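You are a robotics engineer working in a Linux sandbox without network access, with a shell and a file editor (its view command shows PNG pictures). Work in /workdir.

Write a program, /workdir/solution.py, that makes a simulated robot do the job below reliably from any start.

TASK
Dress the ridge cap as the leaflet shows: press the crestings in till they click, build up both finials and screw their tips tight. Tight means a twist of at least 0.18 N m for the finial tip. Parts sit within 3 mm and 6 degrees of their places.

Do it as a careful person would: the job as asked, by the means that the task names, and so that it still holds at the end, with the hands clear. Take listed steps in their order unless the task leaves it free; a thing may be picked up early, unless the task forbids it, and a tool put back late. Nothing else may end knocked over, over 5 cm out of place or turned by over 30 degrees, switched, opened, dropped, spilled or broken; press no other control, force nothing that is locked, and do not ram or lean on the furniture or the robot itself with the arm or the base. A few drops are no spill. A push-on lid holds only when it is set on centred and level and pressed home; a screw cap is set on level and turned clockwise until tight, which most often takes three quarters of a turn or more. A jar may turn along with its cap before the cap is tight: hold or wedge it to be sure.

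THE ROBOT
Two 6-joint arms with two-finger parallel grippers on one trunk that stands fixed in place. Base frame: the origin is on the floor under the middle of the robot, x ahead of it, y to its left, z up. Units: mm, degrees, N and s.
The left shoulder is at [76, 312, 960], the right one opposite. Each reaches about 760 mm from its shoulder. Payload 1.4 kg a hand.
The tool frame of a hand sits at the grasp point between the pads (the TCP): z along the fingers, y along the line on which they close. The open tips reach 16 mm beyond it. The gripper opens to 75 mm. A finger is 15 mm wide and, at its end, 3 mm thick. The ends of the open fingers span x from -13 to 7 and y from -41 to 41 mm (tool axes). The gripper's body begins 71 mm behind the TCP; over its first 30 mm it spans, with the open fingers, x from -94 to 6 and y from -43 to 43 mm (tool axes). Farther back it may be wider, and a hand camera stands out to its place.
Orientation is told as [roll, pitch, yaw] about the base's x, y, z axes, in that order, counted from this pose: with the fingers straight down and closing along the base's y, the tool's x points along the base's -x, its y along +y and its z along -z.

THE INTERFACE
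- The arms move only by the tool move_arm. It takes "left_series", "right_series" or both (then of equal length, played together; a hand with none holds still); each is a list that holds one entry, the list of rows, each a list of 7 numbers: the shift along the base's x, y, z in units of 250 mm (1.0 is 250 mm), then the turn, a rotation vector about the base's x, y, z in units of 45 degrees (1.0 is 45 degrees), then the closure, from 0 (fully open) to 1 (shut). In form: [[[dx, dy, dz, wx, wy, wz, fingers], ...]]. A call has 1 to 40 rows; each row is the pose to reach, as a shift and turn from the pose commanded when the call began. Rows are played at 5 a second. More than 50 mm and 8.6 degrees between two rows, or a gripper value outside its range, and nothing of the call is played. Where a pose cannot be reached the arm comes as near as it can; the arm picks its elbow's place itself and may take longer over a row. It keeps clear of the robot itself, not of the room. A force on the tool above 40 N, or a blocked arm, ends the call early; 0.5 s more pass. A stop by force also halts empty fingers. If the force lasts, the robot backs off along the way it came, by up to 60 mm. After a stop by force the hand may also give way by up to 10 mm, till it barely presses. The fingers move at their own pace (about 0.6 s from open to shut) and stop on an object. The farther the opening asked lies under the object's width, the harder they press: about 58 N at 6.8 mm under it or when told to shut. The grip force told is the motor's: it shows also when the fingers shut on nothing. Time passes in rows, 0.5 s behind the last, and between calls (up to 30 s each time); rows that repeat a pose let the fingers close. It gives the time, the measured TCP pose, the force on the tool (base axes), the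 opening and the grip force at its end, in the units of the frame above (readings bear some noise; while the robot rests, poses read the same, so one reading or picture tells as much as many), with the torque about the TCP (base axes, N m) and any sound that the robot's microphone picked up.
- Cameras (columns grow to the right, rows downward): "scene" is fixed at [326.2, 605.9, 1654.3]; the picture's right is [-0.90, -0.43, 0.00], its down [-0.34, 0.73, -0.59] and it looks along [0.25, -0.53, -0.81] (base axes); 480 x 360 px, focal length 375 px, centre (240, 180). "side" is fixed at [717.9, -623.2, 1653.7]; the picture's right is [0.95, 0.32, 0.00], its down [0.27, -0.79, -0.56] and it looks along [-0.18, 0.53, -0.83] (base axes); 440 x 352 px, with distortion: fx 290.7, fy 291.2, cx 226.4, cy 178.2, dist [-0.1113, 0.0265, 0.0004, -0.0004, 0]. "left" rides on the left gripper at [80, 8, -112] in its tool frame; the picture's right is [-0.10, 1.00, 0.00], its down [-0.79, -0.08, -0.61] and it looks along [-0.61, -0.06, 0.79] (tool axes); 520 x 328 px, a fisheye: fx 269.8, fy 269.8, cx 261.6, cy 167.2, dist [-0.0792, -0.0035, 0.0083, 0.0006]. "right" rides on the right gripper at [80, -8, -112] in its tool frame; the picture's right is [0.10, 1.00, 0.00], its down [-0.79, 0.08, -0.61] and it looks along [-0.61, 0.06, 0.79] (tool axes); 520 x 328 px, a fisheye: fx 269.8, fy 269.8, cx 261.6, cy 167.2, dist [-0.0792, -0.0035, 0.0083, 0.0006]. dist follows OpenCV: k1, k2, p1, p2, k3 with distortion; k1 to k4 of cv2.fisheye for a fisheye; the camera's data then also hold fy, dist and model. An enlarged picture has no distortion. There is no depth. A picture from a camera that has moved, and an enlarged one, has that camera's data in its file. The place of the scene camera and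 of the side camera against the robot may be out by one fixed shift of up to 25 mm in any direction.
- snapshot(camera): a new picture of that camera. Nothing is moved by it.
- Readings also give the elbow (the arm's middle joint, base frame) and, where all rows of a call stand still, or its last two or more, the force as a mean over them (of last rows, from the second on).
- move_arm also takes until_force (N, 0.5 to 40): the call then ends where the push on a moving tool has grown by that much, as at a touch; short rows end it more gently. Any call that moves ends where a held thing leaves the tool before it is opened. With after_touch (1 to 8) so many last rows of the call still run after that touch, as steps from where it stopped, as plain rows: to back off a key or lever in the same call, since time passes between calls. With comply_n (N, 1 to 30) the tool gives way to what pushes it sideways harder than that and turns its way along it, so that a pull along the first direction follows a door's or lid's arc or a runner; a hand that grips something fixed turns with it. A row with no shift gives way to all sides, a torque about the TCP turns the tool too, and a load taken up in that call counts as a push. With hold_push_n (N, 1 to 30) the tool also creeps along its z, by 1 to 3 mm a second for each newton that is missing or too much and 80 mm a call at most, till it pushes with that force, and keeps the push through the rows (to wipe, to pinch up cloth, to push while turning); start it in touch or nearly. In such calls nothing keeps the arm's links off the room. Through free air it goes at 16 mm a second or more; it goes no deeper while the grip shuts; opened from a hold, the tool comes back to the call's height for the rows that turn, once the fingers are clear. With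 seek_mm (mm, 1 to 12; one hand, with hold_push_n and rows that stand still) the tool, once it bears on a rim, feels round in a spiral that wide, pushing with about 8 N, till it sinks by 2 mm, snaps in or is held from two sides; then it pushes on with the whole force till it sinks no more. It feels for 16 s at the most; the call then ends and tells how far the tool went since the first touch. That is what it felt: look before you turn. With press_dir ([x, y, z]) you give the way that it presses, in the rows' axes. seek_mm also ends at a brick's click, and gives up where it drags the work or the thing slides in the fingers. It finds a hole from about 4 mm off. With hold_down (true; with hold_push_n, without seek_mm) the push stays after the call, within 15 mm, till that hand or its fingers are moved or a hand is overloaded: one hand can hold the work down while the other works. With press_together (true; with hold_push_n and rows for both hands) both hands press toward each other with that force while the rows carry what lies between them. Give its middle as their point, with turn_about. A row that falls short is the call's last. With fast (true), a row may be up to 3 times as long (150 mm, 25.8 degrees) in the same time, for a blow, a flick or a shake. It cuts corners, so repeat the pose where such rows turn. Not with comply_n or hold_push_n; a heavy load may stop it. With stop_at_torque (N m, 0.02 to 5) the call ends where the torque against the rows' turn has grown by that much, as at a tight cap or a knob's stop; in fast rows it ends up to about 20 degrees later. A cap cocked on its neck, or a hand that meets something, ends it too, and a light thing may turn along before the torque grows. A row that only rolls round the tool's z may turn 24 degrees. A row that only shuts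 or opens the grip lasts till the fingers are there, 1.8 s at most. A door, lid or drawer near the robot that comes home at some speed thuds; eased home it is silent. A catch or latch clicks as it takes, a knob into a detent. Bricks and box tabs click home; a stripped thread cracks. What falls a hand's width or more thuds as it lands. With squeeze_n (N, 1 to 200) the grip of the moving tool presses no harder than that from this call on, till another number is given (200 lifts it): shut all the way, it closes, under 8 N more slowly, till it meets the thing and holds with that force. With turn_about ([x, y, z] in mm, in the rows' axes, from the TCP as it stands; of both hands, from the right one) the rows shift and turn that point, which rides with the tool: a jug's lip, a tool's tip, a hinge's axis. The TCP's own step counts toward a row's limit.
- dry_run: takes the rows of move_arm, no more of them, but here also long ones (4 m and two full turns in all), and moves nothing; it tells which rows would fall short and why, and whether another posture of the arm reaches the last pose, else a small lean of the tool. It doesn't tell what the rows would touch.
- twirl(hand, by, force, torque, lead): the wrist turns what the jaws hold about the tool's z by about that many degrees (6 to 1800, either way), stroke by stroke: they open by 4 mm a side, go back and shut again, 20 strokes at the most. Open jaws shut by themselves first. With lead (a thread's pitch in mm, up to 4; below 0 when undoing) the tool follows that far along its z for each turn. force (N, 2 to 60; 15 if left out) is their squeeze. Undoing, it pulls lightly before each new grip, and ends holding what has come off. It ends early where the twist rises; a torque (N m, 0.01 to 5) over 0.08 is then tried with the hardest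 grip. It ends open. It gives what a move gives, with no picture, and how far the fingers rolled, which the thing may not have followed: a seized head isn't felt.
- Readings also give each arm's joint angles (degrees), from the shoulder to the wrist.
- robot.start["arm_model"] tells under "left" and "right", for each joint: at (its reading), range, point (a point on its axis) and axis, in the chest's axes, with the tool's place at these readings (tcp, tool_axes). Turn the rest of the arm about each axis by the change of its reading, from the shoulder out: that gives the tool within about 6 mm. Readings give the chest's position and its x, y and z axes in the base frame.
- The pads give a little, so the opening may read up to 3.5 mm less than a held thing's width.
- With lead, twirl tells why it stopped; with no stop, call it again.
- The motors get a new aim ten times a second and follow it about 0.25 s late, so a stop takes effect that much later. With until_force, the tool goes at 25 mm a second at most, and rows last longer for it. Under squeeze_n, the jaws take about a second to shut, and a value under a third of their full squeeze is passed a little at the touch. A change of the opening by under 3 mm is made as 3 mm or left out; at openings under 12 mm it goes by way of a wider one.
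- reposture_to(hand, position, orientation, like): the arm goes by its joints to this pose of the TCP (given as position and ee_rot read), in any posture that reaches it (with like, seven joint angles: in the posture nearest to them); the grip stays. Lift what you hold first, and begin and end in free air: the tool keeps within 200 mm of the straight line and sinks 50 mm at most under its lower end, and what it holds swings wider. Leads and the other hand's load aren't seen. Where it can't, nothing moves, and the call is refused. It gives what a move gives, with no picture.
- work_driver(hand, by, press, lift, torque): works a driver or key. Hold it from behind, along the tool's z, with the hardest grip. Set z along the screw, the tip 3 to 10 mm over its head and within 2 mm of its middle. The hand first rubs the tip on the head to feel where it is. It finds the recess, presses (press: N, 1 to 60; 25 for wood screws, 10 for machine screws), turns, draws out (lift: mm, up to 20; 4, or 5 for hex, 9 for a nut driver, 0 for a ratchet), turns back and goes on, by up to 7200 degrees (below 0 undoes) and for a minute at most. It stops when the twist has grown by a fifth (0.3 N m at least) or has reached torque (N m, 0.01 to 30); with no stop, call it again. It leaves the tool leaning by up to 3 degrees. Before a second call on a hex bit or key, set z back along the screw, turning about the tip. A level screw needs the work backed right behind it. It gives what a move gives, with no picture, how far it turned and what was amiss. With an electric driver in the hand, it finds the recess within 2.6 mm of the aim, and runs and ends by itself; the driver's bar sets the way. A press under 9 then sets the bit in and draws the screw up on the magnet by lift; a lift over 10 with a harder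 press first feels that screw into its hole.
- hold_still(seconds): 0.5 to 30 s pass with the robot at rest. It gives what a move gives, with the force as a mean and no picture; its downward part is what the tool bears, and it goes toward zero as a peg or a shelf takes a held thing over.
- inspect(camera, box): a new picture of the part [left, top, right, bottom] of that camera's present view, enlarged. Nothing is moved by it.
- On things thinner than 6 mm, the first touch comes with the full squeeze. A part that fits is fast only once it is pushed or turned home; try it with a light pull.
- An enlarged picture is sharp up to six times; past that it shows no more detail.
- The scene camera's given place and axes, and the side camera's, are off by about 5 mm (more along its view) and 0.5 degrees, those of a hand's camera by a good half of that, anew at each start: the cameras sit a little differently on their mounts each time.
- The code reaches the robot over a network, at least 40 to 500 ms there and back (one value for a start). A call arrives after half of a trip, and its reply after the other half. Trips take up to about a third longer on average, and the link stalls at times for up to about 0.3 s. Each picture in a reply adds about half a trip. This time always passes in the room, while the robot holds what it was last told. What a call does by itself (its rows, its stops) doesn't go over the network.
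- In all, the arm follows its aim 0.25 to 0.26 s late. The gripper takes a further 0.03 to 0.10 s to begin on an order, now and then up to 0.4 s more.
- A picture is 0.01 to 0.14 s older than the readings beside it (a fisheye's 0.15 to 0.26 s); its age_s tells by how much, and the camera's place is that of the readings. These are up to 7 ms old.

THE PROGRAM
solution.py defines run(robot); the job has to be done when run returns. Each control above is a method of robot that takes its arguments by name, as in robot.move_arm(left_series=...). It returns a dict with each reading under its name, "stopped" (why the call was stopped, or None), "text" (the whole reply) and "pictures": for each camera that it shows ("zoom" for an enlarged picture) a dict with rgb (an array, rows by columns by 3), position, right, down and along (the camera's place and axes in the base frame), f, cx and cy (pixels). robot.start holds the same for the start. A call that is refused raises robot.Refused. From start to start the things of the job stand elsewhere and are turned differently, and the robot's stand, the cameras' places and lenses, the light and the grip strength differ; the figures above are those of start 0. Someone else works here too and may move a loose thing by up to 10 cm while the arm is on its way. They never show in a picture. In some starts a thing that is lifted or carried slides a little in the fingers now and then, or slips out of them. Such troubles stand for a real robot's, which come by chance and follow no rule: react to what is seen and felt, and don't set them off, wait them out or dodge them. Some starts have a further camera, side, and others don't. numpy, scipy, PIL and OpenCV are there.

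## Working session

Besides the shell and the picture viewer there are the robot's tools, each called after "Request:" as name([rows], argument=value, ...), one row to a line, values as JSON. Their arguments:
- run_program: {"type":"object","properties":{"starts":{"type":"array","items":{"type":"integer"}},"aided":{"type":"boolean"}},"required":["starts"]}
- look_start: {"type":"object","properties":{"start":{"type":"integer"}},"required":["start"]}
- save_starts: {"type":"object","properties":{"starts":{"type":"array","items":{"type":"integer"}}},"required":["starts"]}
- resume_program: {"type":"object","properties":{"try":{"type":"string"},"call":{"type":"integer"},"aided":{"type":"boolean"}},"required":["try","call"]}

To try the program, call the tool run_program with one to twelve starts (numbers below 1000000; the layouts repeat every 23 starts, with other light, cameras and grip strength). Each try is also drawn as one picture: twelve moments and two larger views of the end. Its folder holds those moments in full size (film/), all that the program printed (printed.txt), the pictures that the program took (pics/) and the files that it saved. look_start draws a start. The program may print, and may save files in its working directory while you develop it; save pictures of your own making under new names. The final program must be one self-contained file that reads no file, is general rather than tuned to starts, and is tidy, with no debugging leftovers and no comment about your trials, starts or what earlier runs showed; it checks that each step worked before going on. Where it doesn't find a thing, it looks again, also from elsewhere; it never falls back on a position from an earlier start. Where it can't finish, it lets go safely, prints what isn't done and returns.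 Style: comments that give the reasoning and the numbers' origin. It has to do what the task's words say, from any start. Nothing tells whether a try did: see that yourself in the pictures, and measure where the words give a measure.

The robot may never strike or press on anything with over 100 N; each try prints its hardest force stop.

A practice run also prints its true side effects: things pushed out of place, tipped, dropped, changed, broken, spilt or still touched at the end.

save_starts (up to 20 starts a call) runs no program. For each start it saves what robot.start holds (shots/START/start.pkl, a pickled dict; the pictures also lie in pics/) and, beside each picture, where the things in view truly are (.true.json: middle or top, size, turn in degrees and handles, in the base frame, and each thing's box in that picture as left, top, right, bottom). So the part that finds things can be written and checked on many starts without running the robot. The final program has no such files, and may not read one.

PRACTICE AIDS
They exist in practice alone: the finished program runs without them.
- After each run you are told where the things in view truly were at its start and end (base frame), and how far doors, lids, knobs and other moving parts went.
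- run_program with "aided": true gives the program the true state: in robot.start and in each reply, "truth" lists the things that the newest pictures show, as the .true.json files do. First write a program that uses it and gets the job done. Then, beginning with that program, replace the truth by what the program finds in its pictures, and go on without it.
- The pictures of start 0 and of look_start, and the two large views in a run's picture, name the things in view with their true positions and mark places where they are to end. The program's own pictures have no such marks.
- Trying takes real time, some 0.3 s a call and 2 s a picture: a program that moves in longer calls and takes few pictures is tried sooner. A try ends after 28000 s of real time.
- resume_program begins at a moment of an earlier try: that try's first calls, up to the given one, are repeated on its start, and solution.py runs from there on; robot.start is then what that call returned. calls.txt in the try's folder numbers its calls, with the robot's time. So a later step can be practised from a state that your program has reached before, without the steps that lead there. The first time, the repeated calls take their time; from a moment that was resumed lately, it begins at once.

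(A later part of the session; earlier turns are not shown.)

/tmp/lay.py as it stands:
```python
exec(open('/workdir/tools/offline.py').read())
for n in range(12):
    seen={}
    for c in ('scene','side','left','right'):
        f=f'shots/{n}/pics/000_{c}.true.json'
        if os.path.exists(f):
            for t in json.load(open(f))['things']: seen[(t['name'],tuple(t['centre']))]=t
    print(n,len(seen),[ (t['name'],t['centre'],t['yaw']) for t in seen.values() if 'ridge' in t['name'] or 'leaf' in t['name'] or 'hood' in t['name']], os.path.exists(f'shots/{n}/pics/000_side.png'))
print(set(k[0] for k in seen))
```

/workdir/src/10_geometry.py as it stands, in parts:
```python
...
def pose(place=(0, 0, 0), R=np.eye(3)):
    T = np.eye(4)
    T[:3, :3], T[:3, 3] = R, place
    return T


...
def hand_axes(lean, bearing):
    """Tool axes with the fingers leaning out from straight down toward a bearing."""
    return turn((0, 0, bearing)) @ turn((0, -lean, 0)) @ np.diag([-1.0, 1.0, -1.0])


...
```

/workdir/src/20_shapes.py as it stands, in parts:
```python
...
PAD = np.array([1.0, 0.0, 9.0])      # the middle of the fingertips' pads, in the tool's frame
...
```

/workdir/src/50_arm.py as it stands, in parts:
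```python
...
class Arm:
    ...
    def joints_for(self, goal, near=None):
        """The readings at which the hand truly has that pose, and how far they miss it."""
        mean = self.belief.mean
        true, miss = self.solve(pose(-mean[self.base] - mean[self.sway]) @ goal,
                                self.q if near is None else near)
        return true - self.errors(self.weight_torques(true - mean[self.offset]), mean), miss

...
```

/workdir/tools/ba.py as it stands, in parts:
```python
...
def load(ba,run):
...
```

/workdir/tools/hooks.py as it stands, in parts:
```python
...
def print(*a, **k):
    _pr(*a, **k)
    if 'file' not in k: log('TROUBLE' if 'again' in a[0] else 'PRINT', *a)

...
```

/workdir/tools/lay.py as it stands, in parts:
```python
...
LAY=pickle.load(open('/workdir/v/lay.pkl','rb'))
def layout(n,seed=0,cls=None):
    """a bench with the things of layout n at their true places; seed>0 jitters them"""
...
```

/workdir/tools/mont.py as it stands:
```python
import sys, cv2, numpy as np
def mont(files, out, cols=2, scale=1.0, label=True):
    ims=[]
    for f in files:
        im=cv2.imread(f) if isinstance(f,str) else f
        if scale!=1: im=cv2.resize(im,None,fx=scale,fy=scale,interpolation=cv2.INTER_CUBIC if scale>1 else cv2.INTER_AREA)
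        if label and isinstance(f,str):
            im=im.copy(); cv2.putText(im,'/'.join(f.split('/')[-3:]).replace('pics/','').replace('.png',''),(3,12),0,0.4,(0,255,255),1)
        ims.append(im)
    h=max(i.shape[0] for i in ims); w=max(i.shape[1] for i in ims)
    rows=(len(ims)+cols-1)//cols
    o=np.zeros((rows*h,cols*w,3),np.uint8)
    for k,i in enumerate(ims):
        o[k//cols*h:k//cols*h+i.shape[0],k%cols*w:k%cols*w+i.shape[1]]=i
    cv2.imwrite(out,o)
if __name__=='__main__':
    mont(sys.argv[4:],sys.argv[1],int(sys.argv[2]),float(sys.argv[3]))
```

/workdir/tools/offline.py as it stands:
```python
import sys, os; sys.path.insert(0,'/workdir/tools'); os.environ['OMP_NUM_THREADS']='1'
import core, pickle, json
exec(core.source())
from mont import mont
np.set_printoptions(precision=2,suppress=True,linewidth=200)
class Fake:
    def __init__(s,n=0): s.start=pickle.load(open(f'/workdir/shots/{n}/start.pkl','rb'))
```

Request:
run_program(starts=[4,9], aided=true)

```text
start 4: the program ran to its end; ended at 887 s after 496 calls; force stops 0; side effects: none; picture: runs/039_start4/film.png
truly, at the start (base frame, mm): end hood middle [792.0, 262.0, 767.0], turned 76.0 degrees; weather washer middle [474.0, 231.0, 744.0], turned 71.0 degrees; finial pedestal middle [576.0, 282.0, 758.0], turned 81.0 degrees; finial globe middle [639.0, 364.0, 762.0], turned 103.0 degrees; finial collar middle [459.0, 306.0, 746.0], turned 58.0 degrees; end hood middle [811.0, -459.0, 767.0], turned -58.0 degrees; weather washer middle [555.0, -495.0, 744.0], turned -68.0 degrees; finial pedestal middle [460.0, -403.0, 758.0], turned -82.0 degrees; finial globe middle [635.0, -377.0, 762.0], turned -66.0 degrees; finial collar middle [509.0, -331.0, 746.0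], turned -54.0 degrees; lily cresting middle [479.0, 89.0, 793.0], turned -70.0 degrees; clover cresting middle [504.0, 22.0, 783.0], turned -70.0 degrees; ring cresting middle [455.0, 157.0, 774.0], turned -70.0 degrees; finial tip middle [560.0, 399.0, 779.0], turned -99.0 degrees; lily cresting middle [504.0, -229.0, 793.0], turned -80.0 degrees; clover cresting middle [478.0, -87.0, 783.0], turned -80.0 degrees
truly, at the end (base frame, mm): end hood middle [792.0, 262.0, 767.0], turned 76.0 degrees; weather washer middle [474.0, 231.0, 744.0], turned 71.0 degrees; finial pedestal middle [576.0, 282.0, 758.0], turned 81.0 degrees; finial globe middle [639.0, 364.0, 762.0], turned 103.0 degrees; finial collar middle [459.0, 306.0, 746.0], turned 58.0 degrees; end hood middle [813.0, -460.0, 767.0], turned -58.0 degrees; weather washer middle [555.0, -495.0, 744.0], turned -68.0 degrees; finial pedestal middle [460.0, -403.0, 758.0], turned -82.0 degrees; finial globe middle [635.0, -377.0, 762.0], turned -66.0 degrees; finial collar middle [509.0, -331.0, 746.0], turned -54.0 degrees; lily cresting middle [479.0, 89.0, 793.0], turned -70.0 degrees; clover cresting middle [504.0, 22.0, 783.0], turned -70.0 degrees; ring cresting middle [455.0, 157.0, 774.0], turned -70.0 degrees; finial tip middle [560.0, 399.0, 779.0], turned -99.0 degrees; lily cresting middle [504.0, -229.0, 793.0], turned -80.0 degrees; clover cresting middle [478.0, -87.0, 783.0], turned -80.0 degrees
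Trying again: the hood isn't where it was.
Trying again: the hood can't be reached.
Trying again: the hood can't be reached.
Trying again: the hood can't be reached.

start 9: the program ran to its end; ended at 573 s after 338 calls; force stops 1, the hardest at 40 N; side effects: none; picture: runs/039_start9/film.png
truly, at the start (base frame, mm): end hood middle [718.0, 359.0, 767.0], turned 87.0 degrees; weather washer middle [468.0, 210.0, 744.0], turned 58.0 degrees; finial pedestal middle [551.0, 127.0, 758.0], turned 101.0 degrees; finial globe middle [570.0, 368.0, 762.0], turned 111.0 degrees; finial collar middle [527.0, 241.0, 746.0], turned 83.0 degrees; end hood middle [799.0, -425.0, 767.0], turned -110.0 degrees; weather washer middle [618.0, -515.0, 744.0], turned -121.0 degrees; finial pedestal middle [459.0, -445.0, 758.0], turned -93.0 degrees; finial globe middle [558.0, -332.0, 762.0], turned -123.0 degrees; finial collar middle [585.0, -400.0, 746.0], turned -86.0 degrees; lily cresting middle [474.0, 64.0, 793.0], turned -94.0 degrees; clover cresting middle [470.0, -8.0, 783.0], turned -94.0 degrees; ring cresting middle [479.0, 136.0, 774.0], turned -94.0 degrees; finial tip middle [458.0, 376.0, 779.0], turned -88.0 degrees; lily cresting middle [471.0, -228.0, 793.0], turned -115.0 degrees; clover cresting middle [533.0, -98.0, 783.0], turned -115.0 degrees
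truly, at the end (base frame, mm): end hood middle [718.0, 359.0, 767.0], turned 87.0 degrees; weather washer middle [468.0, 210.0, 744.0], turned 58.0 degrees; finial pedestal middle [551.0, 127.0, 758.0], turned 101.0 degrees; finial globe middle [570.0, 368.0, 762.0], turned 111.0 degrees; finial collar middle [527.0, 241.0, 746.0], turned 83.0 degrees; end hood middle [799.0, -425.0, 767.0], turned -110.0 degrees; weather washer middle [618.0, -515.0, 744.0], turned -121.0 degrees; finial pedestal middle [459.0, -445.0, 758.0], turned -93.0 degrees; finial globe middle [558.0, -332.0, 762.0], turned -123.0 degrees; finial collar middle [551.0, -382.0, 746.0], turned -91.0 degrees; lily cresting middle [474.0, 64.0, 793.0], turned -94.0 degrees; clover cresting middle [470.0, -8.0, 783.0], turned -94.0 degrees; ring cresting middle [479.0, 136.0, 774.0], turned -94.0 degrees; finial tip middle [458.0, 376.0, 779.0], turned -88.0 degrees; lily cresting middle [471.0, -228.0, 793.0], turned -115.0 degrees; clover cresting middle [533.0, -98.0, 783.0], turned -115.0 degrees
Trying again: the hood can't be reached.
Trying again: the hood can't be reached.
Trying again: the hood can't be reached.
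Trying again: the hood can't be reached.
```

```bash
cd /workdir && W=220 ./E 039 "TROUBLE|Error|thud|EXTRA|DRAG|MOVED|PLAN|TAKEN|SETDOWN|FITTED|settle|sight" 70
```

```text
== runs/039_start4
[69 123s] DRAG 3.889914023758603 [ 794.15 -457.06 739.8 ] -58.406372684458226
[75 135s] sight hood 0.79
[79 139s] settle [ 9.33 0.31 -5.3 -0.21 -0.6 -0.26] -> [ 1. -0.35 2.95 0.11 1.22 -0.45] tries 4 J3 28
[82 141s] sight hood 0.72
[82 141s] settle [ 1.62 -1.63 -1.05 -0.02 1.33 -0.67] -> [ 1.62 -1.63 -1.05 -0.02 1.33 -0.67] tries 0 J3 28
[83 143s] DRAGSTEP True corner [-7.93 2.93 63.04] F [-1.5, 0.1, 0.7] J3 21
[84 144s] DRAGSTEP True corner [-12.2 1.78 51.58] F [0, 0.5, 5.5] J3 20
[85 147s] DRAGSTEP True corner [-54.59 12.37 29.17] F [6.9, -0.9, 1.7] J3 56
[86 149s] DRAGSTEP True corner [-45.46 5.5 71.3 ] F [0.7, 0, -1] J3 55
[89 151s] DRAGGED [ 798.53 -455.51 739.11] -58.71238164192152 [811, -459, 767] yaw -58 tilt 0 z [740, 794] err [-4.58 -9.1 -0.87]
[93 163s] DRAG 6.076663086821859 [ 798.53 -455.51 739.11] -58.71238164192152
[98 173s] sight hood 0.87
[102 177s] settle [ -3.67 1.8 -25.28 0.43 1.71 -0.1 ] -> [-1.65 -0.09 -0.38 -0.46 -0.3 -0.55] tries 4 J3 20
[105 180s] sight hood 0.04
[105 180s] TROUBLE Trying again: the hood isn't where it was.
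[127 224s] DRAG 5.758956936293218 [ 798.39 -455.24 740.11] -58.44193620626276
[133 237s] sight hood 0.85
[135 239s] settle [ 3.02 -0.07 -10.81 -0.29 -0.63 -0.09] -> [ 1.38 -0.18 2.67 -0.18 0.15 -0.3 ] tries 2 J3 29
[138 242s] sight hood 0.82
[139 243s] settle [ 0.68 0.06 -3.38 -0.19 0.46 -0.26] -> [ 0.34 0.16 -1.24 -0.1 0.75 -0.2 ] tries 1 J3 28
[140 244s] DRAGSTEP True corner [-6.81 0.91 66.52] F [-2.7, -0.1, 0.2] J3 24
[141 246s] EXTRA {'stopped in row 3 (right hand)': 'the arm was blocked (hand on something outside); the commanded pose is now the measured one'}
[141 246s] DRAGSTEP False corner [-10.77 1.54 54.66] F [1.3, -0.2, 0.9] J3 24
[143 250s] DRAGSTEP True corner [-48.32 9.89 40.25] F [6.5, -1.1, 2.4] J3 57
[144 252s] DRAGSTEP True corner [-49.34 8.03 63.67] F [3.8, -0.3, -1.4] J3 58
[147 255s] DRAGGED [ 799.09 -455.53 739.69] -58.5862982648306 [812, -460, 767] yaw -58 tilt 0 z [740, 794] err [-5.06 -8.09 -0.26]
[150 268s] DRAG 7.21579454241046 [ 799.09 -455.53 739.69] -58.5862982648306
[156 279s] sight hood 0.84
[158 280s] settle [ 0.81 0.6 -13.95 -0.13 -0.19 -0.07] -> [ 0.26 0.22 1.12 -0.05 0.34 -0.2 ] tries 2 J3 34
[161 283s] sight hood 0.85
[163 285s] settle [ 0.71 -0.08 -3.43 -0.04 0.36 -0.23] -> [ 0.82 0.03 -0.43 -0.02 0.44 -0.18] tries 2 J3 34
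[164 286s] DRAGSTEP True corner [-10.89 1.79 55.19] F [-5.9, 0.5, 0.7] J3 33
[165 287s] DRAGSTEP True corner [-11.22 1.2 51.51] F [-4.9, 1.5, 5.2] J3 32
[166 290s] DRAGSTEP True corner [-46.16 8.32 48.52] F [5.8, -1.3, 3.1] J3 60
[167 291s] DRAGSTEP True corner [-47.59 9.1 67.39] F [3.1, -0.6, -1.3] J3 61
[170 294s] DRAGGED [ 798.88 -455.77 739.64] -58.63690211143818 [812, -460, 767] yaw -58 tilt 0 z [740, 794] err [-5.32 -8.3 -0.28]
[173 305s] DRAG 7.220350381218858 [ 798.88 -455.77 739.64] -58.63690211143818
[178 315s] sight hood 0.85
[181 318s] settle [ -0.05 0.67 -16.3 -0.14 0.01 0.01] -> [ 0.02 -0.11 0.62 0.03 -0.2 -0.36] tries 3 J3 32
[184 321s] sight hood 0.82
[186 323s] settle [-0.04 -0.34 -3.77 -0.01 -0.18 -0.42] -> [ 0.39 -0.56 1.23 0.03 -0.09 -0.36] tries 2 J3 32
[187 324s] DRAGSTEP True corner [-10.55 2.39 53.58] F [-3.3, 0.9, 1.4] J3 32
[188 325s] DRAGSTEP True corner [-12.29 1.7 52.21] F [-1.2, 0.7, 4.9] J3 33
[189 328s] DRAGSTEP True corner [-45.18 8.49 49.81] F [5.8, -0.8, 2.5] J3 59
[190 329s] DRAGSTEP True corner [-45.04 7.5 71.87] F [4.1, -2.2, -1.3] J3 59
[193 332s] DRAGGED [ 798.82 -455.74 739.65] -58.56816350541813 [812, -460, 767] yaw -58 tilt 0 z [740, 794] err [-5.38 -8.23 -0.25]
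[196 345s] DRAG 7.27157416547785 [ 798.82 -455.74 739.65] -58.56816350541813
[201 355s] sight hood 0.80
[204 358s] settle [ -4.09 -0.08 -26.43 0.24 1.44 -0.1 ] -> [-1.62 0.27 -0.85 -0.04 -0.89 -0.06] tries 3 J3 27
[207 361s] sight hood 0.84
[215 368s] settle [-2.15 -0.8 -7.38 0.07 -0.72 -0.28] -> [-0.85 -0.07 -2.48 -0.04 -0.32 0.26] tries 8 J3 29
[216 369s] DRAGSTEP True corner [-10.46 0.49 55.5 ] F [0.2, -0.1, 1.1] J3 31
[217 370s] DRAGSTEP True corner [-11.26 2.29 51.43] F [-3.4, 0.2, 4.9] J3 31
[218 372s] DRAGSTEP True corner [-47.49 10.21 47.46] F [6.5, -0.8, 2.7] J3 60
[219 374s] DRAGSTEP True corner [-49.22 5.43 65.54] F [3.1, -1.4, -2.3] J3 60
[222 377s] DRAGGED [ 798.39 -456.25 739.63] -58.65420147545014 [812, -460, 767] yaw -58 tilt 0 z [740, 794] err [-5.8 -8.73 -0.27]
[225 383s] TROUBLE Trying again: the hood can't be reached.
[225 389s] DRAG 7.31490986946586 [ 798.39 -456.25 739.63] -58.65420147545014
[230 400s] sight hood 0.84
[232 402s] settle [ -1.16 1.14 -15.62 0.32 0.31 0.01] -> [ 0.32 0.21 -0.74 0.03 0.32 -0.05] tries 2 J3 34
[235 405s] sight hood 0.83
[237 407s] settle [ 0.06 -0.04 -4.97 0.05 0.3 -0.2 ] -> [ 0.57 -0.23 -0.62 -0.03 0.18 -0.12] tries 2 J3 34
[238 408s] DRAGSTEP True corner [-12.01 1.52 53.55] F [-4.3, 0.9, 2.2] J3 33
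[239 409s] DRAGSTEP True corner [-9.53 2.76 51.31] F [-4, 0, 5.8] J3 30
[240 412s] DRAGSTEP True corner [-46.63 10.13 47.13] F [5.3, -0.1, 3.2] J3 59
[241 414s] DRAGSTEP True corner [-46.7 5.04 72.93] F [3.5, -0.4, -1.2] J3 60
[244 417s] DRAGGED [ 797.94 -456.75 739.61] -58.70410271549043 [812, -460, 767] yaw -58 tilt 0 z [740, 794] err [-6.3 -9.24 -0.28]
[247 428s] DRAG 7.27673237235461 [ 797.94 -456.75 739.61] -58.70410271549043
[252 438s] sight hood 0.81
[255 441s] settle [ 0.83 2.44 -15.49 0.08 0.14 0.25] -> [-1.56 0.32 -1.22 -0.33 -0.16 -0.69] tries 3 J3 30
== runs/039_start9
[64 113s] DRAG 4.251390555770117 [ 798.09 -414.87 739.47] -109.9033391094427
[69 123s] sight hood 0.76
[72 126s] settle [ -1.83 -0.05 -18.3 0.2 0.43 0.04] -> [-0.26 0.48 1.34 0.1 0.01 0.42] tries 3 J3 34
[75 128s] sight hood 0.65
[76 129s] settle [-0.61 0.33 -5.04 -0.04 0.16 0.17] -> [ 0.53 0.37 0.27 -0.07 -0.25 0.27] tries 1 J3 34
[77 130s] DRAGSTEP True corner [-9.73 -0.36 57.52] F [-3, 0, 0.6] J3 33
[78 131s] DRAGSTEP True corner [-19.68 1.67 40.54] F [0.2, -0.4, 2.1] J3 34
[79 134s] DRAGSTEP True corner [-54.1 7.67 31.99] F [5.6, -0.3, 2.3] J3 60
[80 135s] DRAGSTEP True corner [-48.42 3.08 68.2 ] F [0.4, 0, -0.7] J3 61
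[83 138s] DRAGGED [ 802.72 -413.1 739.35] -110.44565403897141 [799, -425, 767] yaw -110 tilt 0 z [740, 794] err [-1.45 -2. -0.61]
[85 151s] DRAG 6.0113851383307395 [ 802.72 -413.1 739.35] -110.44565403897141
[90 161s] sight hood 0.77
[98 167s] settle [ 3.98 0.85 -12.3 -0.35 -0.08 -0.89] -> [-1.5 0.03 -1.72 0.21 0.43 0.01] tries 8 J3 24
[101 170s] sight hood 0.54
[103 171s] settle [-1.54 -0.48 -6.45 0.24 0.29 -0.1 ] -> [-0.34 -0.04 -2.84 0.36 0.01 0.05] tries 2 J3 23
[104 173s] DRAGSTEP True corner [-6.9 -1.37 50.66] F [0.2, 0.6, 2] J3 20
[105 174s] DRAGSTEP True corner [-8.08 2.14 53.85] F [-1.5, -0.1, 4.7] J3 26
[106 177s] DRAGSTEP True corner [-47.2 7.1 41.67] F [6.8, 0, 3.5] J3 56
[107 178s] DRAGSTEP True corner [-50.76 1.67 59.04] F [3.4, -0.8, -1.7] J3 57
[110 181s] DRAGGED [ 803.79 -413.03 739.21] -111.51108221382334 [799, -425, 767] yaw -110 tilt 0 z [740, 794] err [-0.52 -1.79 -0.71]
[114 195s] DRAG 6.448405560775872 [ 803.79 -413.03 739.21] -111.51108221382334
[119 206s] sight hood 0.81
[121 208s] settle [ 3.47 0.39 -15.84 -0.32 -0.27 0.65] -> [ 1.91 -0.42 -0.83 0.18 0.42 0.05] tries 2 J3 31
[124 211s] sight hood 0.85
[125 211s] settle [ 2.37 -0.56 -5.86 0.18 0.49 -0.03] -> [ 1.67 -0.07 2.08 0.2 0.13 -0.04] tries 1 J3 28
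[126 212s] DRAGSTEP True corner [-11.41 0.59 55.69] F [-2.9, 0.2, 1.7] J3 26
[127 214s] EXTRA {'stopped in row 3 (right hand)': 'the arm was blocked (hand on something outside); the commanded pose is now the measured one'}
[127 214s] DRAGSTEP False corner [-7.41 -0.1 53.94] F [-0.6, -0.5, 1.6] J3 16
[129 217s] DRAGSTEP True corner [-48.47 5.77 41.59] F [4.6, 0.1, 2.1] J3 57
[130 219s] DRAGSTEP True corner [-45.49 4.62 71.5 ] F [1.4, 0.4, -1.9] J3 57
[133 222s] DRAGGED [ 803.05 -412.87 739.15] -110.56930084449381 [799, -425, 767] yaw -110 tilt 0 z [740, 794] err [-0.93 -1.68 -0.73]
[135 236s] DRAG 6.408569901106355 [ 803.05 -412.87 739.15] -110.56930084449381
[141 250s] sight hood 0.84
[143 251s] settle [ 6. 0.35 -10.18 -0.12 -0.83 -0.14] -> [ 0.34 0.26 -0.27 0.33 1. 0.06] tries 2 J3 31
[146 254s] sight hood 0.88
[149 256s] settle [ 2.45 0.53 -4.92 0.39 0.89 -0.09] -> [ 1.39 -0.33 -0.72 0.15 1.52 -0.23] tries 3 J3 33
[150 258s] DRAGSTEP True corner [-7.55 1.54 57.38] F [-2, 0.2, 0.8] J3 26
[151 259s] EXTRA {'stopped in row 3 (right hand)': 'the arm was blocked (hand on something outside); the commanded pose is now the measured one'}
[151 259s] DRAGSTEP False corner [-6.99 0.61 54.14] F [1.5, -0.8, 0.5] J3 23
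[153 263s] DRAGSTEP True corner [-50.13 7.05 39. ] F [6.3, -1.5, 2.1] J3 57
[154 265s] DRAGSTEP True corner [-46.66 6.19 69.13] F [3.2, -0.3, -1.2] J3 58
[157 267s] DRAGGED [ 803.45 -412.41 739.1 ] -110.64483867085475 [799, -425, 767] yaw -110 tilt 0 z [740, 794] err [-0.52 -1.2 -0.76]
[159 275s] TROUBLE Trying again: the hood can't be reached.
[159 284s] DRAG 6.567242747721595 [ 803.45 -412.41 739.1 ] -110.64483867085475
[164 297s] sight hood 0.84
[165 298s] settle [ 7.39 -1.41 -3.9 -0.6 -1.54 -0.47] -> [ 1.05 0.4 -2.36 -0.12 0.87 -0.34] tries 1 J3 30
[168 300s] sight hood 0.86
[169 301s] settle [ 1.5 -0.34 -8.87 -0.17 1.19 -0.59] -> [ 1.23 -0.17 2.11 -0.19 0.96 -0.59] tries 1 J3 29
[170 302s] DRAGSTEP True corner [-6.82 -0.38 62.36] F [-0.6, -0.4, 0] J3 24
[171 303s] DRAGSTEP True corner [-11.08 0.19 52.12] F [-3.2, 0.6, 5.3] J3 24
[172 306s] MOVED finial collar [ 574. -389. 746.] yaw -94 tilt 0
[172 306s] DRAGSTEP True corner [-52.81 5.27 35.65] F [6.5, -0.8, 2.5] J3 57
[173 308s] DRAGSTEP True corner [-46.3 3.47 72.26] F [5.3, 0.8, -1.5] J3 57
[176 311s] DRAGGED [ 802.76 -413.22 739.01] -110.61244273954637 [799, -425, 767] yaw -110 tilt 0 z [740, 794] err [-1.18 -2.01 -0.85]
[178 326s] DRAG 6.668173203771389 [ 802.76 -413.22 739.01] -110.61244273954637
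[183 338s] sight hood 0.84
[185 339s] settle [ 6.96 -1.39 -6.5 -0.15 -1.67 -0.26] -> [ 1.64 -0.3 -1.2 0.26 0.78 -0.06] tries 2 J3 29
[188 342s] sight hood 0.85
[190 343s] settle [ 1.95 -0.29 -6.55 0.19 0.86 -0.42] -> [ 0.75 -0. -0.23 0.07 0.87 -0.17] tries 2 J3 27
[191 344s] DRAGSTEP True corner [-7.93 0.77 58.39] F [-1.2, -0.1, 0.1] J3 20
[192 345s] DRAGSTEP True corner [-14.16 1.72 49.62] F [-1.4, 0.4, 3.5] J3 19
[193 348s] MOVED finial collar [ 569. -388. 746.] yaw -92 tilt 0
[193 348s] DRAGSTEP True corner [-43.41 5.36 63.74] F [3.1, 0.6, 4.5] J3 58
[194 350s] MOVED finial collar [ 564. -386. 746.] yaw -91 tilt 0
[194 350s] DRAGSTEP True corner [-45.72 6.67 71.53] F [-0.3, 0.8, -2] J3 58
[197 352s] DRAGGED [ 802.72 -413.45 738.86] -110.65565019579059 [799, -425, 767] yaw -110 tilt 0 z [740, 794] err [-1.24 -2.24 -1. ]
[199 365s] DRAG 6.731970555054474 [ 802.72 -413.45 738.86] -110.65565019579059
[204 376s] sight hood 0.84
[205 377s] settle [ 5.19 1.44 -13.84 -0.22 -0.7 0.07] -> [ 0.78 1.12 -1.86 0.01 0.41 0.01] tries 1 J3 28
[208 379s] sight hood 0.86
```

```bash
cd /workdir && for r in 035_start4 036_start4 037_start4 037_start9; do echo == $r; grep -n -E "PLAN hood|MOVED|TROUBLE|TAKEN hood|settle|sight" runs/$r/log.txt | sed 's/  */ /g' | cut -c1-200 | awk '/PLAN hood right/{f=1} f' | head -14; done; cat runs/039_start9/calls.txt | grep -i -n "force" | head
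```

```text
== 035_start4
332:[421 617s] PLAN hood right 4.23 lean 70.0 [ 798.53 -452.55 739.63] bearing -12
335:[425 624s] sight hood 0.86
338:[429 628s] sight hood 0.82
339:[439 636s] settle [ 3.97 -2.84 1.63 -0.07 -0.65 -0.12] -> [ 1.72 -0.69 -0.7 0.72 1.67 0.3 ] tries 10 J3 27
342:[442 638s] sight hood 0.82
343:[452 647s] settle [ 1.77 0.31 -5.93 0.73 1.71 0.34] -> [ 1.49 -0.23 -1.01 0.56 2.13 0.31] tries 10 J3 27
344:[453 648s] MOVED end hood [ 837. -467. 767.] yaw -56.0 tilt 0
345:[453 648s] TROUBLE Trying again: the hood isn't in the hand.
362:[477 684s] TROUBLE Trying again: the hood can't be reached.
364:[477 685s] TROUBLE Trying again: the hood can't be reached.
366:[477 685s] TROUBLE Trying again: the hood can't be reached.
== 036_start4
== 037_start4
71:[69 103s] PLAN hood right 5.63 lean 71.0 [ 796.3 -453.43 740.41] bearing -12
74:[73 112s] sight hood 0.84
77:[77 116s] sight hood 0.56
78:[87 124s] settle [ 6.37 3.01 10.74 -0.2 -1.36 0.12] -> [-0.66 0.64 -0.3 0.19 2.07 -0.23] tries 10 J3 21
82:[90 127s] sight hood 0.82
83:[100 136s] settle [ 5.22 0.28 -6.45 0.22 2.25 -0.11] -> [ -4.7 1.13 -31.95 1.05 7.09 -0.7 ] tries 10 J3 17
86:[103 139s] sight hood 0.52
87:[113 148s] settle [ -0.8 -1.66 -12.24 0.37 4.89 -0.93] -> [ -0.6 0.18 -11.79 0.92 5.43 -0.23] tries 10 J3 20
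90:[116 150s] sight hood 0.79
91:[126 159s] settle [ -0.69 1.19 -12.95 0.99 5.54 -0.15] -> [ -1.36 0.05 -13.73 0.94 5.51 -0.5 ] tries 10 J3 17
92:[126 159s] TROUBLE Trying again: the hand doesn't come to rest at the hood.
94:[127 175s] TROUBLE Trying again: the hood can't be reached.
96:[127 192s] TROUBLE Trying again: the hood can't be reached.
98:[127 211s] TROUBLE Trying again: the hood can't be reached.
== 037_start9
65:[63 89s] PLAN hood right 5.13 lean 70.0 [ 799.11 -414.02 739.64] bearing -4
68:[67 98s] sight hood 0.26
69:[67 98s] TROUBLE Trying again: the hood isn't where it was.
75:[73 119s] PLAN hood right 4.49 lean 70.0 [ 798.97 -412.65 739.75] bearing -4
79:[77 129s] sight hood 0.66
82:[81 133s] sight hood 0.75
83:[91 141s] settle [14.69 -2.31 11.3 -0.21 -1.45 -0.06] -> [ -4.9 0.98 -28.19 0.96 6.15 0.8 ] tries 10 J3 15
86:[94 143s] sight hood 0.78
87:[104 149s] settle [ 1.79 1.44 -3.82 0.41 2.93 0.98] -> [-0.83 0.57 -8.75 0.6 4.57 0.43] tries 10 J3 19
90:[107 152s] sight hood 0.22
91:[107 152s] TROUBLE Trying again: the hood isn't where it was.
94:[108 154s] MOVED finial collar [ 526. -398. 746.] yaw -66.0 tilt 0
103:[117 178s] PLAN hood right 5.01 lean 71.0 [ 799.8 -411.78 739.97] bearing -4
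106:[121 189s] sight hood 0.78
```

```bash
cd /workdir && ls runs/035_start4/o04[345]* runs/035_start4/pics | grep -E "04[45]|4[45][0-9]" | head -20; grep -n -E "^ *45[0-5]" runs/035_start4/calls.txt | cut -c1-200; python3 tools/mont.py v/m.png 2 1 runs/035_start4/o0441.jpg runs/035_start4/o0442.jpg; python3 - <<'E'
import pickle,numpy as np
np.set_printoptions(precision=1,suppress=True)
M=pickle.load(open('/workdir/runs/035_start4/moves.pkl','rb'))
for m in M:
    if 448<=m['n']<=455: print(m['n'],m['by'],m['tool'][:3,3],m['q'],m['w'],m['F'])
E
```

```text
runs/035_start4/o0441.jpg
runs/035_start4/o0442.jpg
runs/035_start4/o0457.jpg
044_zoom.json
044_zoom.png
045_zoom.json
045_zoom.png
441_left.json
441_left.png
442_zoom.json
442_zoom.png
447_left.json
447_left.png
448_zoom.json
448_zoom.png
453_left.json
453_left.png
454_zoom.json
454_zoom.png
459_left.json
450:450 643.1 s move_arm
451:451 644.4 s move_arm
452:452 645.7 s move_arm
453:453 647.5 s move_arm
454:454 649.2 s move_arm
455:455 654.8 s move_arm
448 follow [ 782.8 -450.2  801.2] [-10.8  89.4  25.6  -6.8  90.3  -1.2] 49.9 [-2.3, 1.1, 0.2]
449 follow [ 782.1 -450.7  800.8] [-10.9  89.2  25.9  -6.7  90.3  -1.3] 49.9 [-0.7, -0.1, 1.1]
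450 follow [ 781.7 -450.7  800.5] [-11.   89.   26.3  -6.8  90.2  -1.3] 49.9 [0.6, 0.3, 0.7]
451 follow [ 781.1 -450.5  800.2] [-11.   88.5  27.2  -7.3  90.2  -1.3] 49.9 [0.8, 0.2, -0.5]
452 follow [ 781.3 -449.6  800.1] [-10.9  88.6  27.1  -7.2  90.3  -1.2] 49.9 [0.4, -0.4, 0.0]
453 grip [ 781.2 -450.6  800.2] [-11.   88.6  27.1  -7.2  90.2  -1.2] 0.0 [0.3, -0.4, -0.6]
454 grip [ 781.4 -450.7  800.1] [-11.   88.8  26.7  -7.   90.3  -1.2] 49.5 [-1.3, -0.2, -0.6]
455 follow [ 462.7 -149.6 1000.5] [21.7 31.  60.6 71.6 98.  18.4] 74.5 [-3.0, -0.7, -1.9]
```

View /workdir/v/m.png

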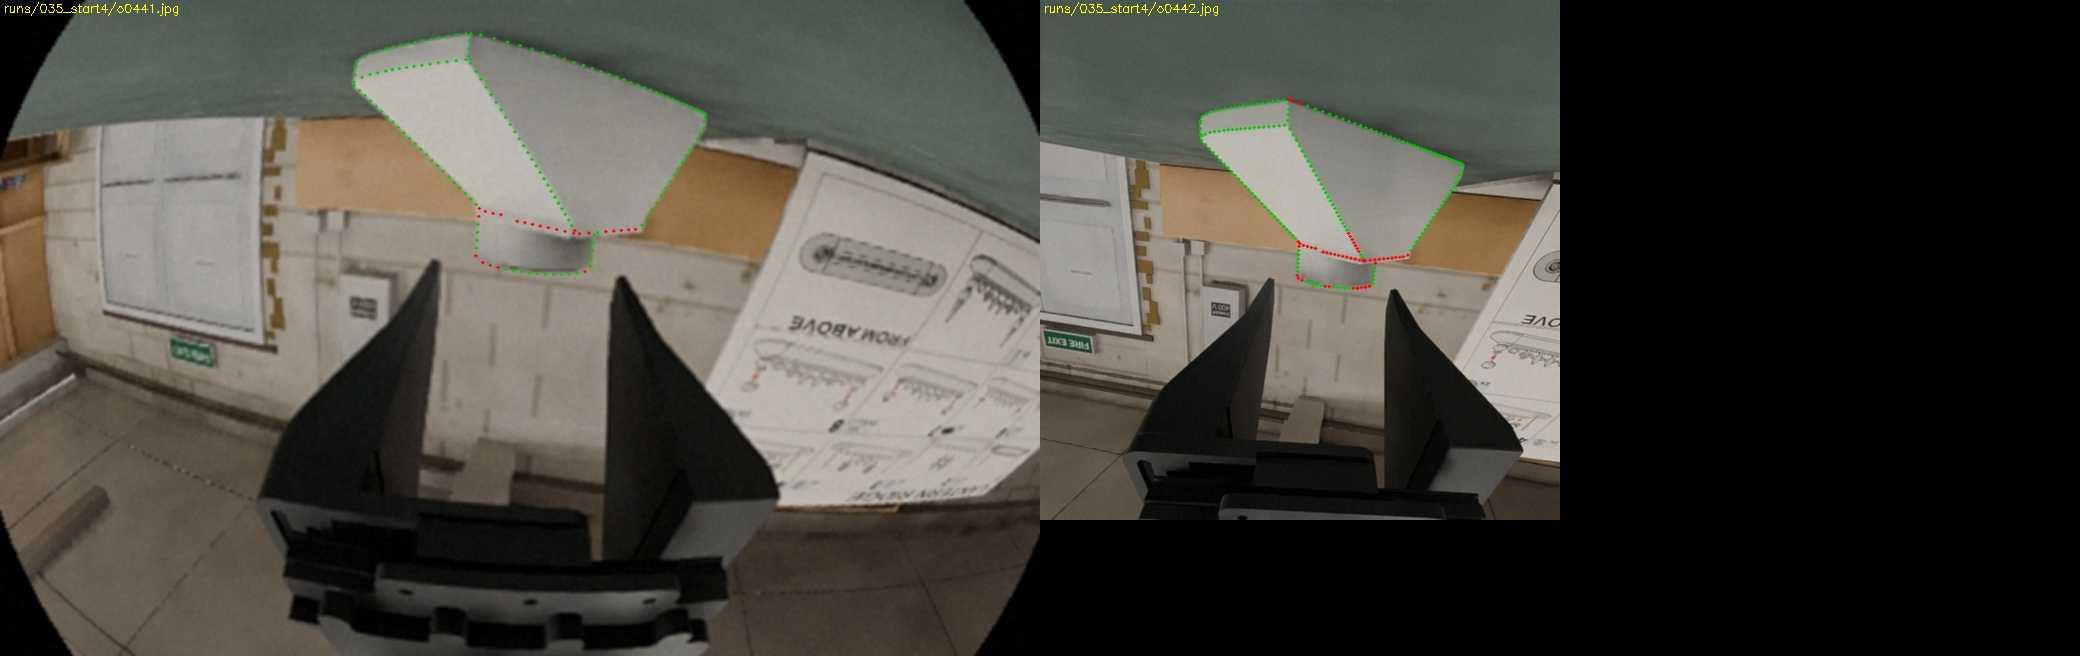

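```bash
cd /workdir && cat > /tmp/h.py <<'E'
exec(open('/workdir/tools/lay.py').read())
b=layout(0); print([a.points[:3] for a in b.arms][1], b.arms[1].limits)
out=[]
for n in sorted(LAY):
    for a,c,y in LAY[n]:
        if 'hood' in a:
            ax=np.array(c[:2])-15*np.array([np.cos(np.radians(y)),np.sin(np.radians(y))]); arm=b.arms[0 if c[1]>0 else 1]
            out.append((round(np.linalg.norm(ax-arm.points[0][:2])),n,arm.name[0],c[:2],y))
for o in sorted(out): print(o)
a=b.arms[1]
for z in (760,794,820,850,880):
  s=''
  for lean in (50,60,70,75,80,85,90):
    def reach(j):
        lo,hi=500,850
        for _ in range(12):
            r=(lo+hi)/2; R=hand_axes(lean,0); T=pose(np.array([a.points[0][0]+r,a.points[0][1],z])-R@PAD,R); q,m=a.joints_for(T,a.zero)
            if m<.5 and q[2]>j: lo=r
            else: hi=r
        return lo
    s+=' L%d: %.0f/%.0f/%.0f'%(lean,reach(29),reach(45),reach(60))
  print(z,s)
E
python3 /tmp/h.py
```

```text
[[  59.94 -300.01  919.2 ]
 [  77.24 -310.02  960.1 ]
 [ 102.84 -324.72 1222.4 ]] [[-148.  -88.    2.  -88.    2. -118.]
 [ 173.  118.  175.   88.  178.  118.]]
(620, 0, 'r', (676, -370), -94.0)
(626, 5, 'l', (683, 263), 93.0)
(629, 1, 'r', (685, -429), -64.0)
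(631, 10, 'r', (676, -413), -119.0)
(635, 10, 'l', (691, 341), 102.0)
(645, 5, 'r', (695, -418), -95.0)
(645, 7, 'r', (681, -483), -98.0)
(652, 11, 'r', (696, -440), -104.0)
(659, 9, 'l', (718, 359), 87.0)
(673, 1, 'l', (737, 316), 76.0)
(675, 3, 'l', (737, 342), 80.0)
(682, 3, 'r', (741, -367), -87.0)
(689, 6, 'r', (745, -371), -98.0)
(690, 2, 'r', (749, -373), -84.0)
(696, 2, 'l', (765, 297), 54.0)
(704, 7, 'l', (758, 357), 107.0)
(704, 8, 'r', (753, -444), -86.0)
(705, 11, 'l', (764, 357), 88.0)
(706, 6, 'l', (773, 342), 60.0)
(708, 0, 'l', (773, 346), 68.0)
(723, 8, 'l', (779, 318), 105.0)
(730, 4, 'l', (792, 262), 76.0)
(752, 9, 'r', (799, -425), -110.0)
(757, 4, 'r', (811, -459), -58.0)
760  L50: 694/679/657 L60: 724/709/687 L70: 745/731/708 L75: 752/738/715 L80: 757/742/719 L85: 758/743/720 L90: 757/742/718
794  L50: 693/678/656 L60: 725/710/688 L70: 749/734/712 L75: 757/743/720 L80: 763/748/726 L85: 766/751/729 L90: 766/751/728
820  L50: 691/676/654 L60: 724/710/687 L70: 750/736/713 L75: 760/745/723 L80: 767/752/729 L85: 771/756/733 L90: 772/757/734
850  L50: 687/672/649 L60: 722/708/685 L70: 750/736/713 L75: 761/746/724 L80: 769/754/732 L85: 774/760/737 L90: 777/762/740
880  L50: 681/666/643 L60: 718/703/681 L70: 748/734/711 L75: 760/745/723 L80: 769/755/732 L85: 776/761/739 L90: 780/765/743
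```

```bash
cd /workdir && W=120 ./E 035_start3 "TAKEN|PLAN" 40 | paste - - | cut -c1-200; grep -n "holding()" src/*.py
```

```text
== runs/035_start3	[62 73s] PLAN lily right 0.96 lean 57.5 [483.4 59.91 759.86] bearing -18
[87 98s] TAKEN lily w 20.5 in-hand off [-0.14 -0.42 -1. ] [-0.27 0.27 0.02] [492, 62, 832] yaw -108 tilt 1 z [784, 879] 	[126 149s] PLAN lily right 0.60 lean 52.5 [ 468.28 -247.16 760.13] bearing -6
[146 168s] TAKEN lily w 20.5 in-hand off [ 0.01 -1.48 -1.44] [-1.41 -0.01 -0. ] [480, -243, 841] yaw -96 tilt 0 z [794, 	[172 206s] PLAN clover left 0.71 lean 57.5 [461.62 -8.23 759.98] bearing -18
[194 229s] TAKEN clover w 21.1 in-hand off [ 0.39 0.74 -0.43] [-0.4 -0.43 -0.16] [470, -5, 822] yaw -108 tilt 2 z [784, 	[230 274s] PLAN clover right 0.58 lean 47.5 [ 482.22 -104.24 760. ] bearing -5
[251 294s] TAKEN clover w 21.1 in-hand off [-0.09 -0.26 -2.16] [-0.57 0.15 0.01] [494, -98, 829] yaw -95 tilt 0 z [792, 	[273 325s] PLAN ring left 1.26 lean 52.5 [505.64 128.25 759.84] bearing -18
[292 344s] TAKEN ring w 36.1 in-hand off [-0.17 0.88 -1.05] [-0.7 0.29 0.05] [518, 134, 819] yaw -108 tilt 1 z [791, 847	[337 400s] PLAN ring right 1.30 lean 52.5 [ 475.13 -175.23 760. ] bearing -6
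[359 421s] TAKEN ring w 35.9 in-hand off [-0.17 2.49 -1.97] [-0.2 0.24 -0.06] 	[383 460s] PLAN hood left 0.91 lean 57.5 [723.01 321.85 740.19] bearing -9
[401 482s] TAKEN hood w 33.1 in-hand off [ 0.35 -0.17 -1.04] [-1.08 -0.24 -0.29] [732, 341, 799] yaw 80 tilt 1 z [771, 8	[427 528s] PLAN hood right 0.83 lean 60 [ 729.61 -356.92 739.78] bearing 3
[448 551s] TAKEN hood w 33.1 in-hand off [ 0.51 -0.26 1.16] [ 0.03 -0.62 0.15] [737, -367, 799] yaw -87 tilt 2 z [771, 8	[474 600s] PLAN washer left 1.93 lean 50 [451.29 215.71 739.9 ] bearing -10
[493 623s] TAKEN washer w 30.4 in-hand off [-0.06 -0.31 -1.65] [ 0.71 -0.05 -0. ] [464, 219, 794] yaw 59 tilt 1 z [789, 	[543 689s] PLAN washer right 1.87 lean 50 [ 536.51 -474.32 740.49] bearing -20
[562 708s] TAKEN washer w 30.6 in-hand off [-0.02 -1.78 -2.08] [-0.69 -0.32 -0. ] [550, -470, 796] yaw -85 tilt 1 z [791	[584 751s] PLAN pedestal left 0.53 lean 50 [544.21 231.87 740.43] bearing -10
[604 774s] TAKEN pedestal w 24.9 in-hand off [-0.53 -0.9 -1.33] [ 0.46 -0.06 -0.01] [551, 238, 803] yaw 75 tilt 0 z [785	[640 831s] PLAN pedestal right 0.50 lean 50 [ 451.19 -436.49 741.3 ] bearing -2
[657 852s] TAKEN pedestal w 24.7 in-hand off [ 0. -0.21 0.53] [-0.08 -0.19 -0. ] [462, -432, 805] yaw -73 tilt 0 z [787,	[688 906s] PLAN globe left 0.51 lean 50 [542.41 305.19 740.48] bearing 0
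[708 930s] TAKEN globe w 45.8 in-hand off [ 0.55 1.79 -1.93] [ 1.49 -0.65 -0. ] [551, 310, 807] yaw 92 tilt 0 z [785, 82	[725 969s] PLAN globe right 0.49 lean 47.5 [ 551.11 -305.56 740.34] bearing 0
[744 992s] TAKEN globe w 45 in-hand off [-0.04 0.06 0.4 ] [-0.66 -0.15 0. ] [565, -303, 808] yaw -100 tilt 0 z [786, 830	[787 1065s] PLAN collar left 0.59 lean 47.5 [466. 283.24 740.22] bearing -0
[806 1086s] TAKEN collar w 31.4 in-hand off [-0.21 -0.52 -0.5 ] [ 0.53 -0.01 -0. ] [479, 287, 794] yaw 73 tilt 1 z [787,	[831 1152s] PLAN collar right 0.62 lean 47.5 [ 538.28 -377.61 740.38] bearing -
[849 1174s] TAKEN collar w 33.1 in-hand off [-0.35 -1.61 -1.49] [-1.39 0.22 -0.01] [549, -374, 790] yaw -102 tilt 0 z [7	[867 1221s] PLAN tip left 0.75 lean 47.5 [554.65 450.56 740.45] bearing 20
[886 1244s] TAKEN tip w 25.6 in-hand off [-0.25 -0.41 0.15] [ 1.14 -0.51 -0.01] [568, 456, 830] yaw -95 tilt 1 z [791, 8	[935 1440s] PLAN tip right 0.72 lean 47.5 [ 664.38 -457.49 740.21] bearing -10
[957 1464s] TAKEN tip w 26.2 in-hand off [-0.52 2.34 -1.49] [ 0.66 -0.08 0. ] 	
src/70_survey.py:53:        if not arm.holding():
src/80_skills.py:264:            if not arm.holding():
src/80_skills.py:316:            if part and not arm.holding():
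```

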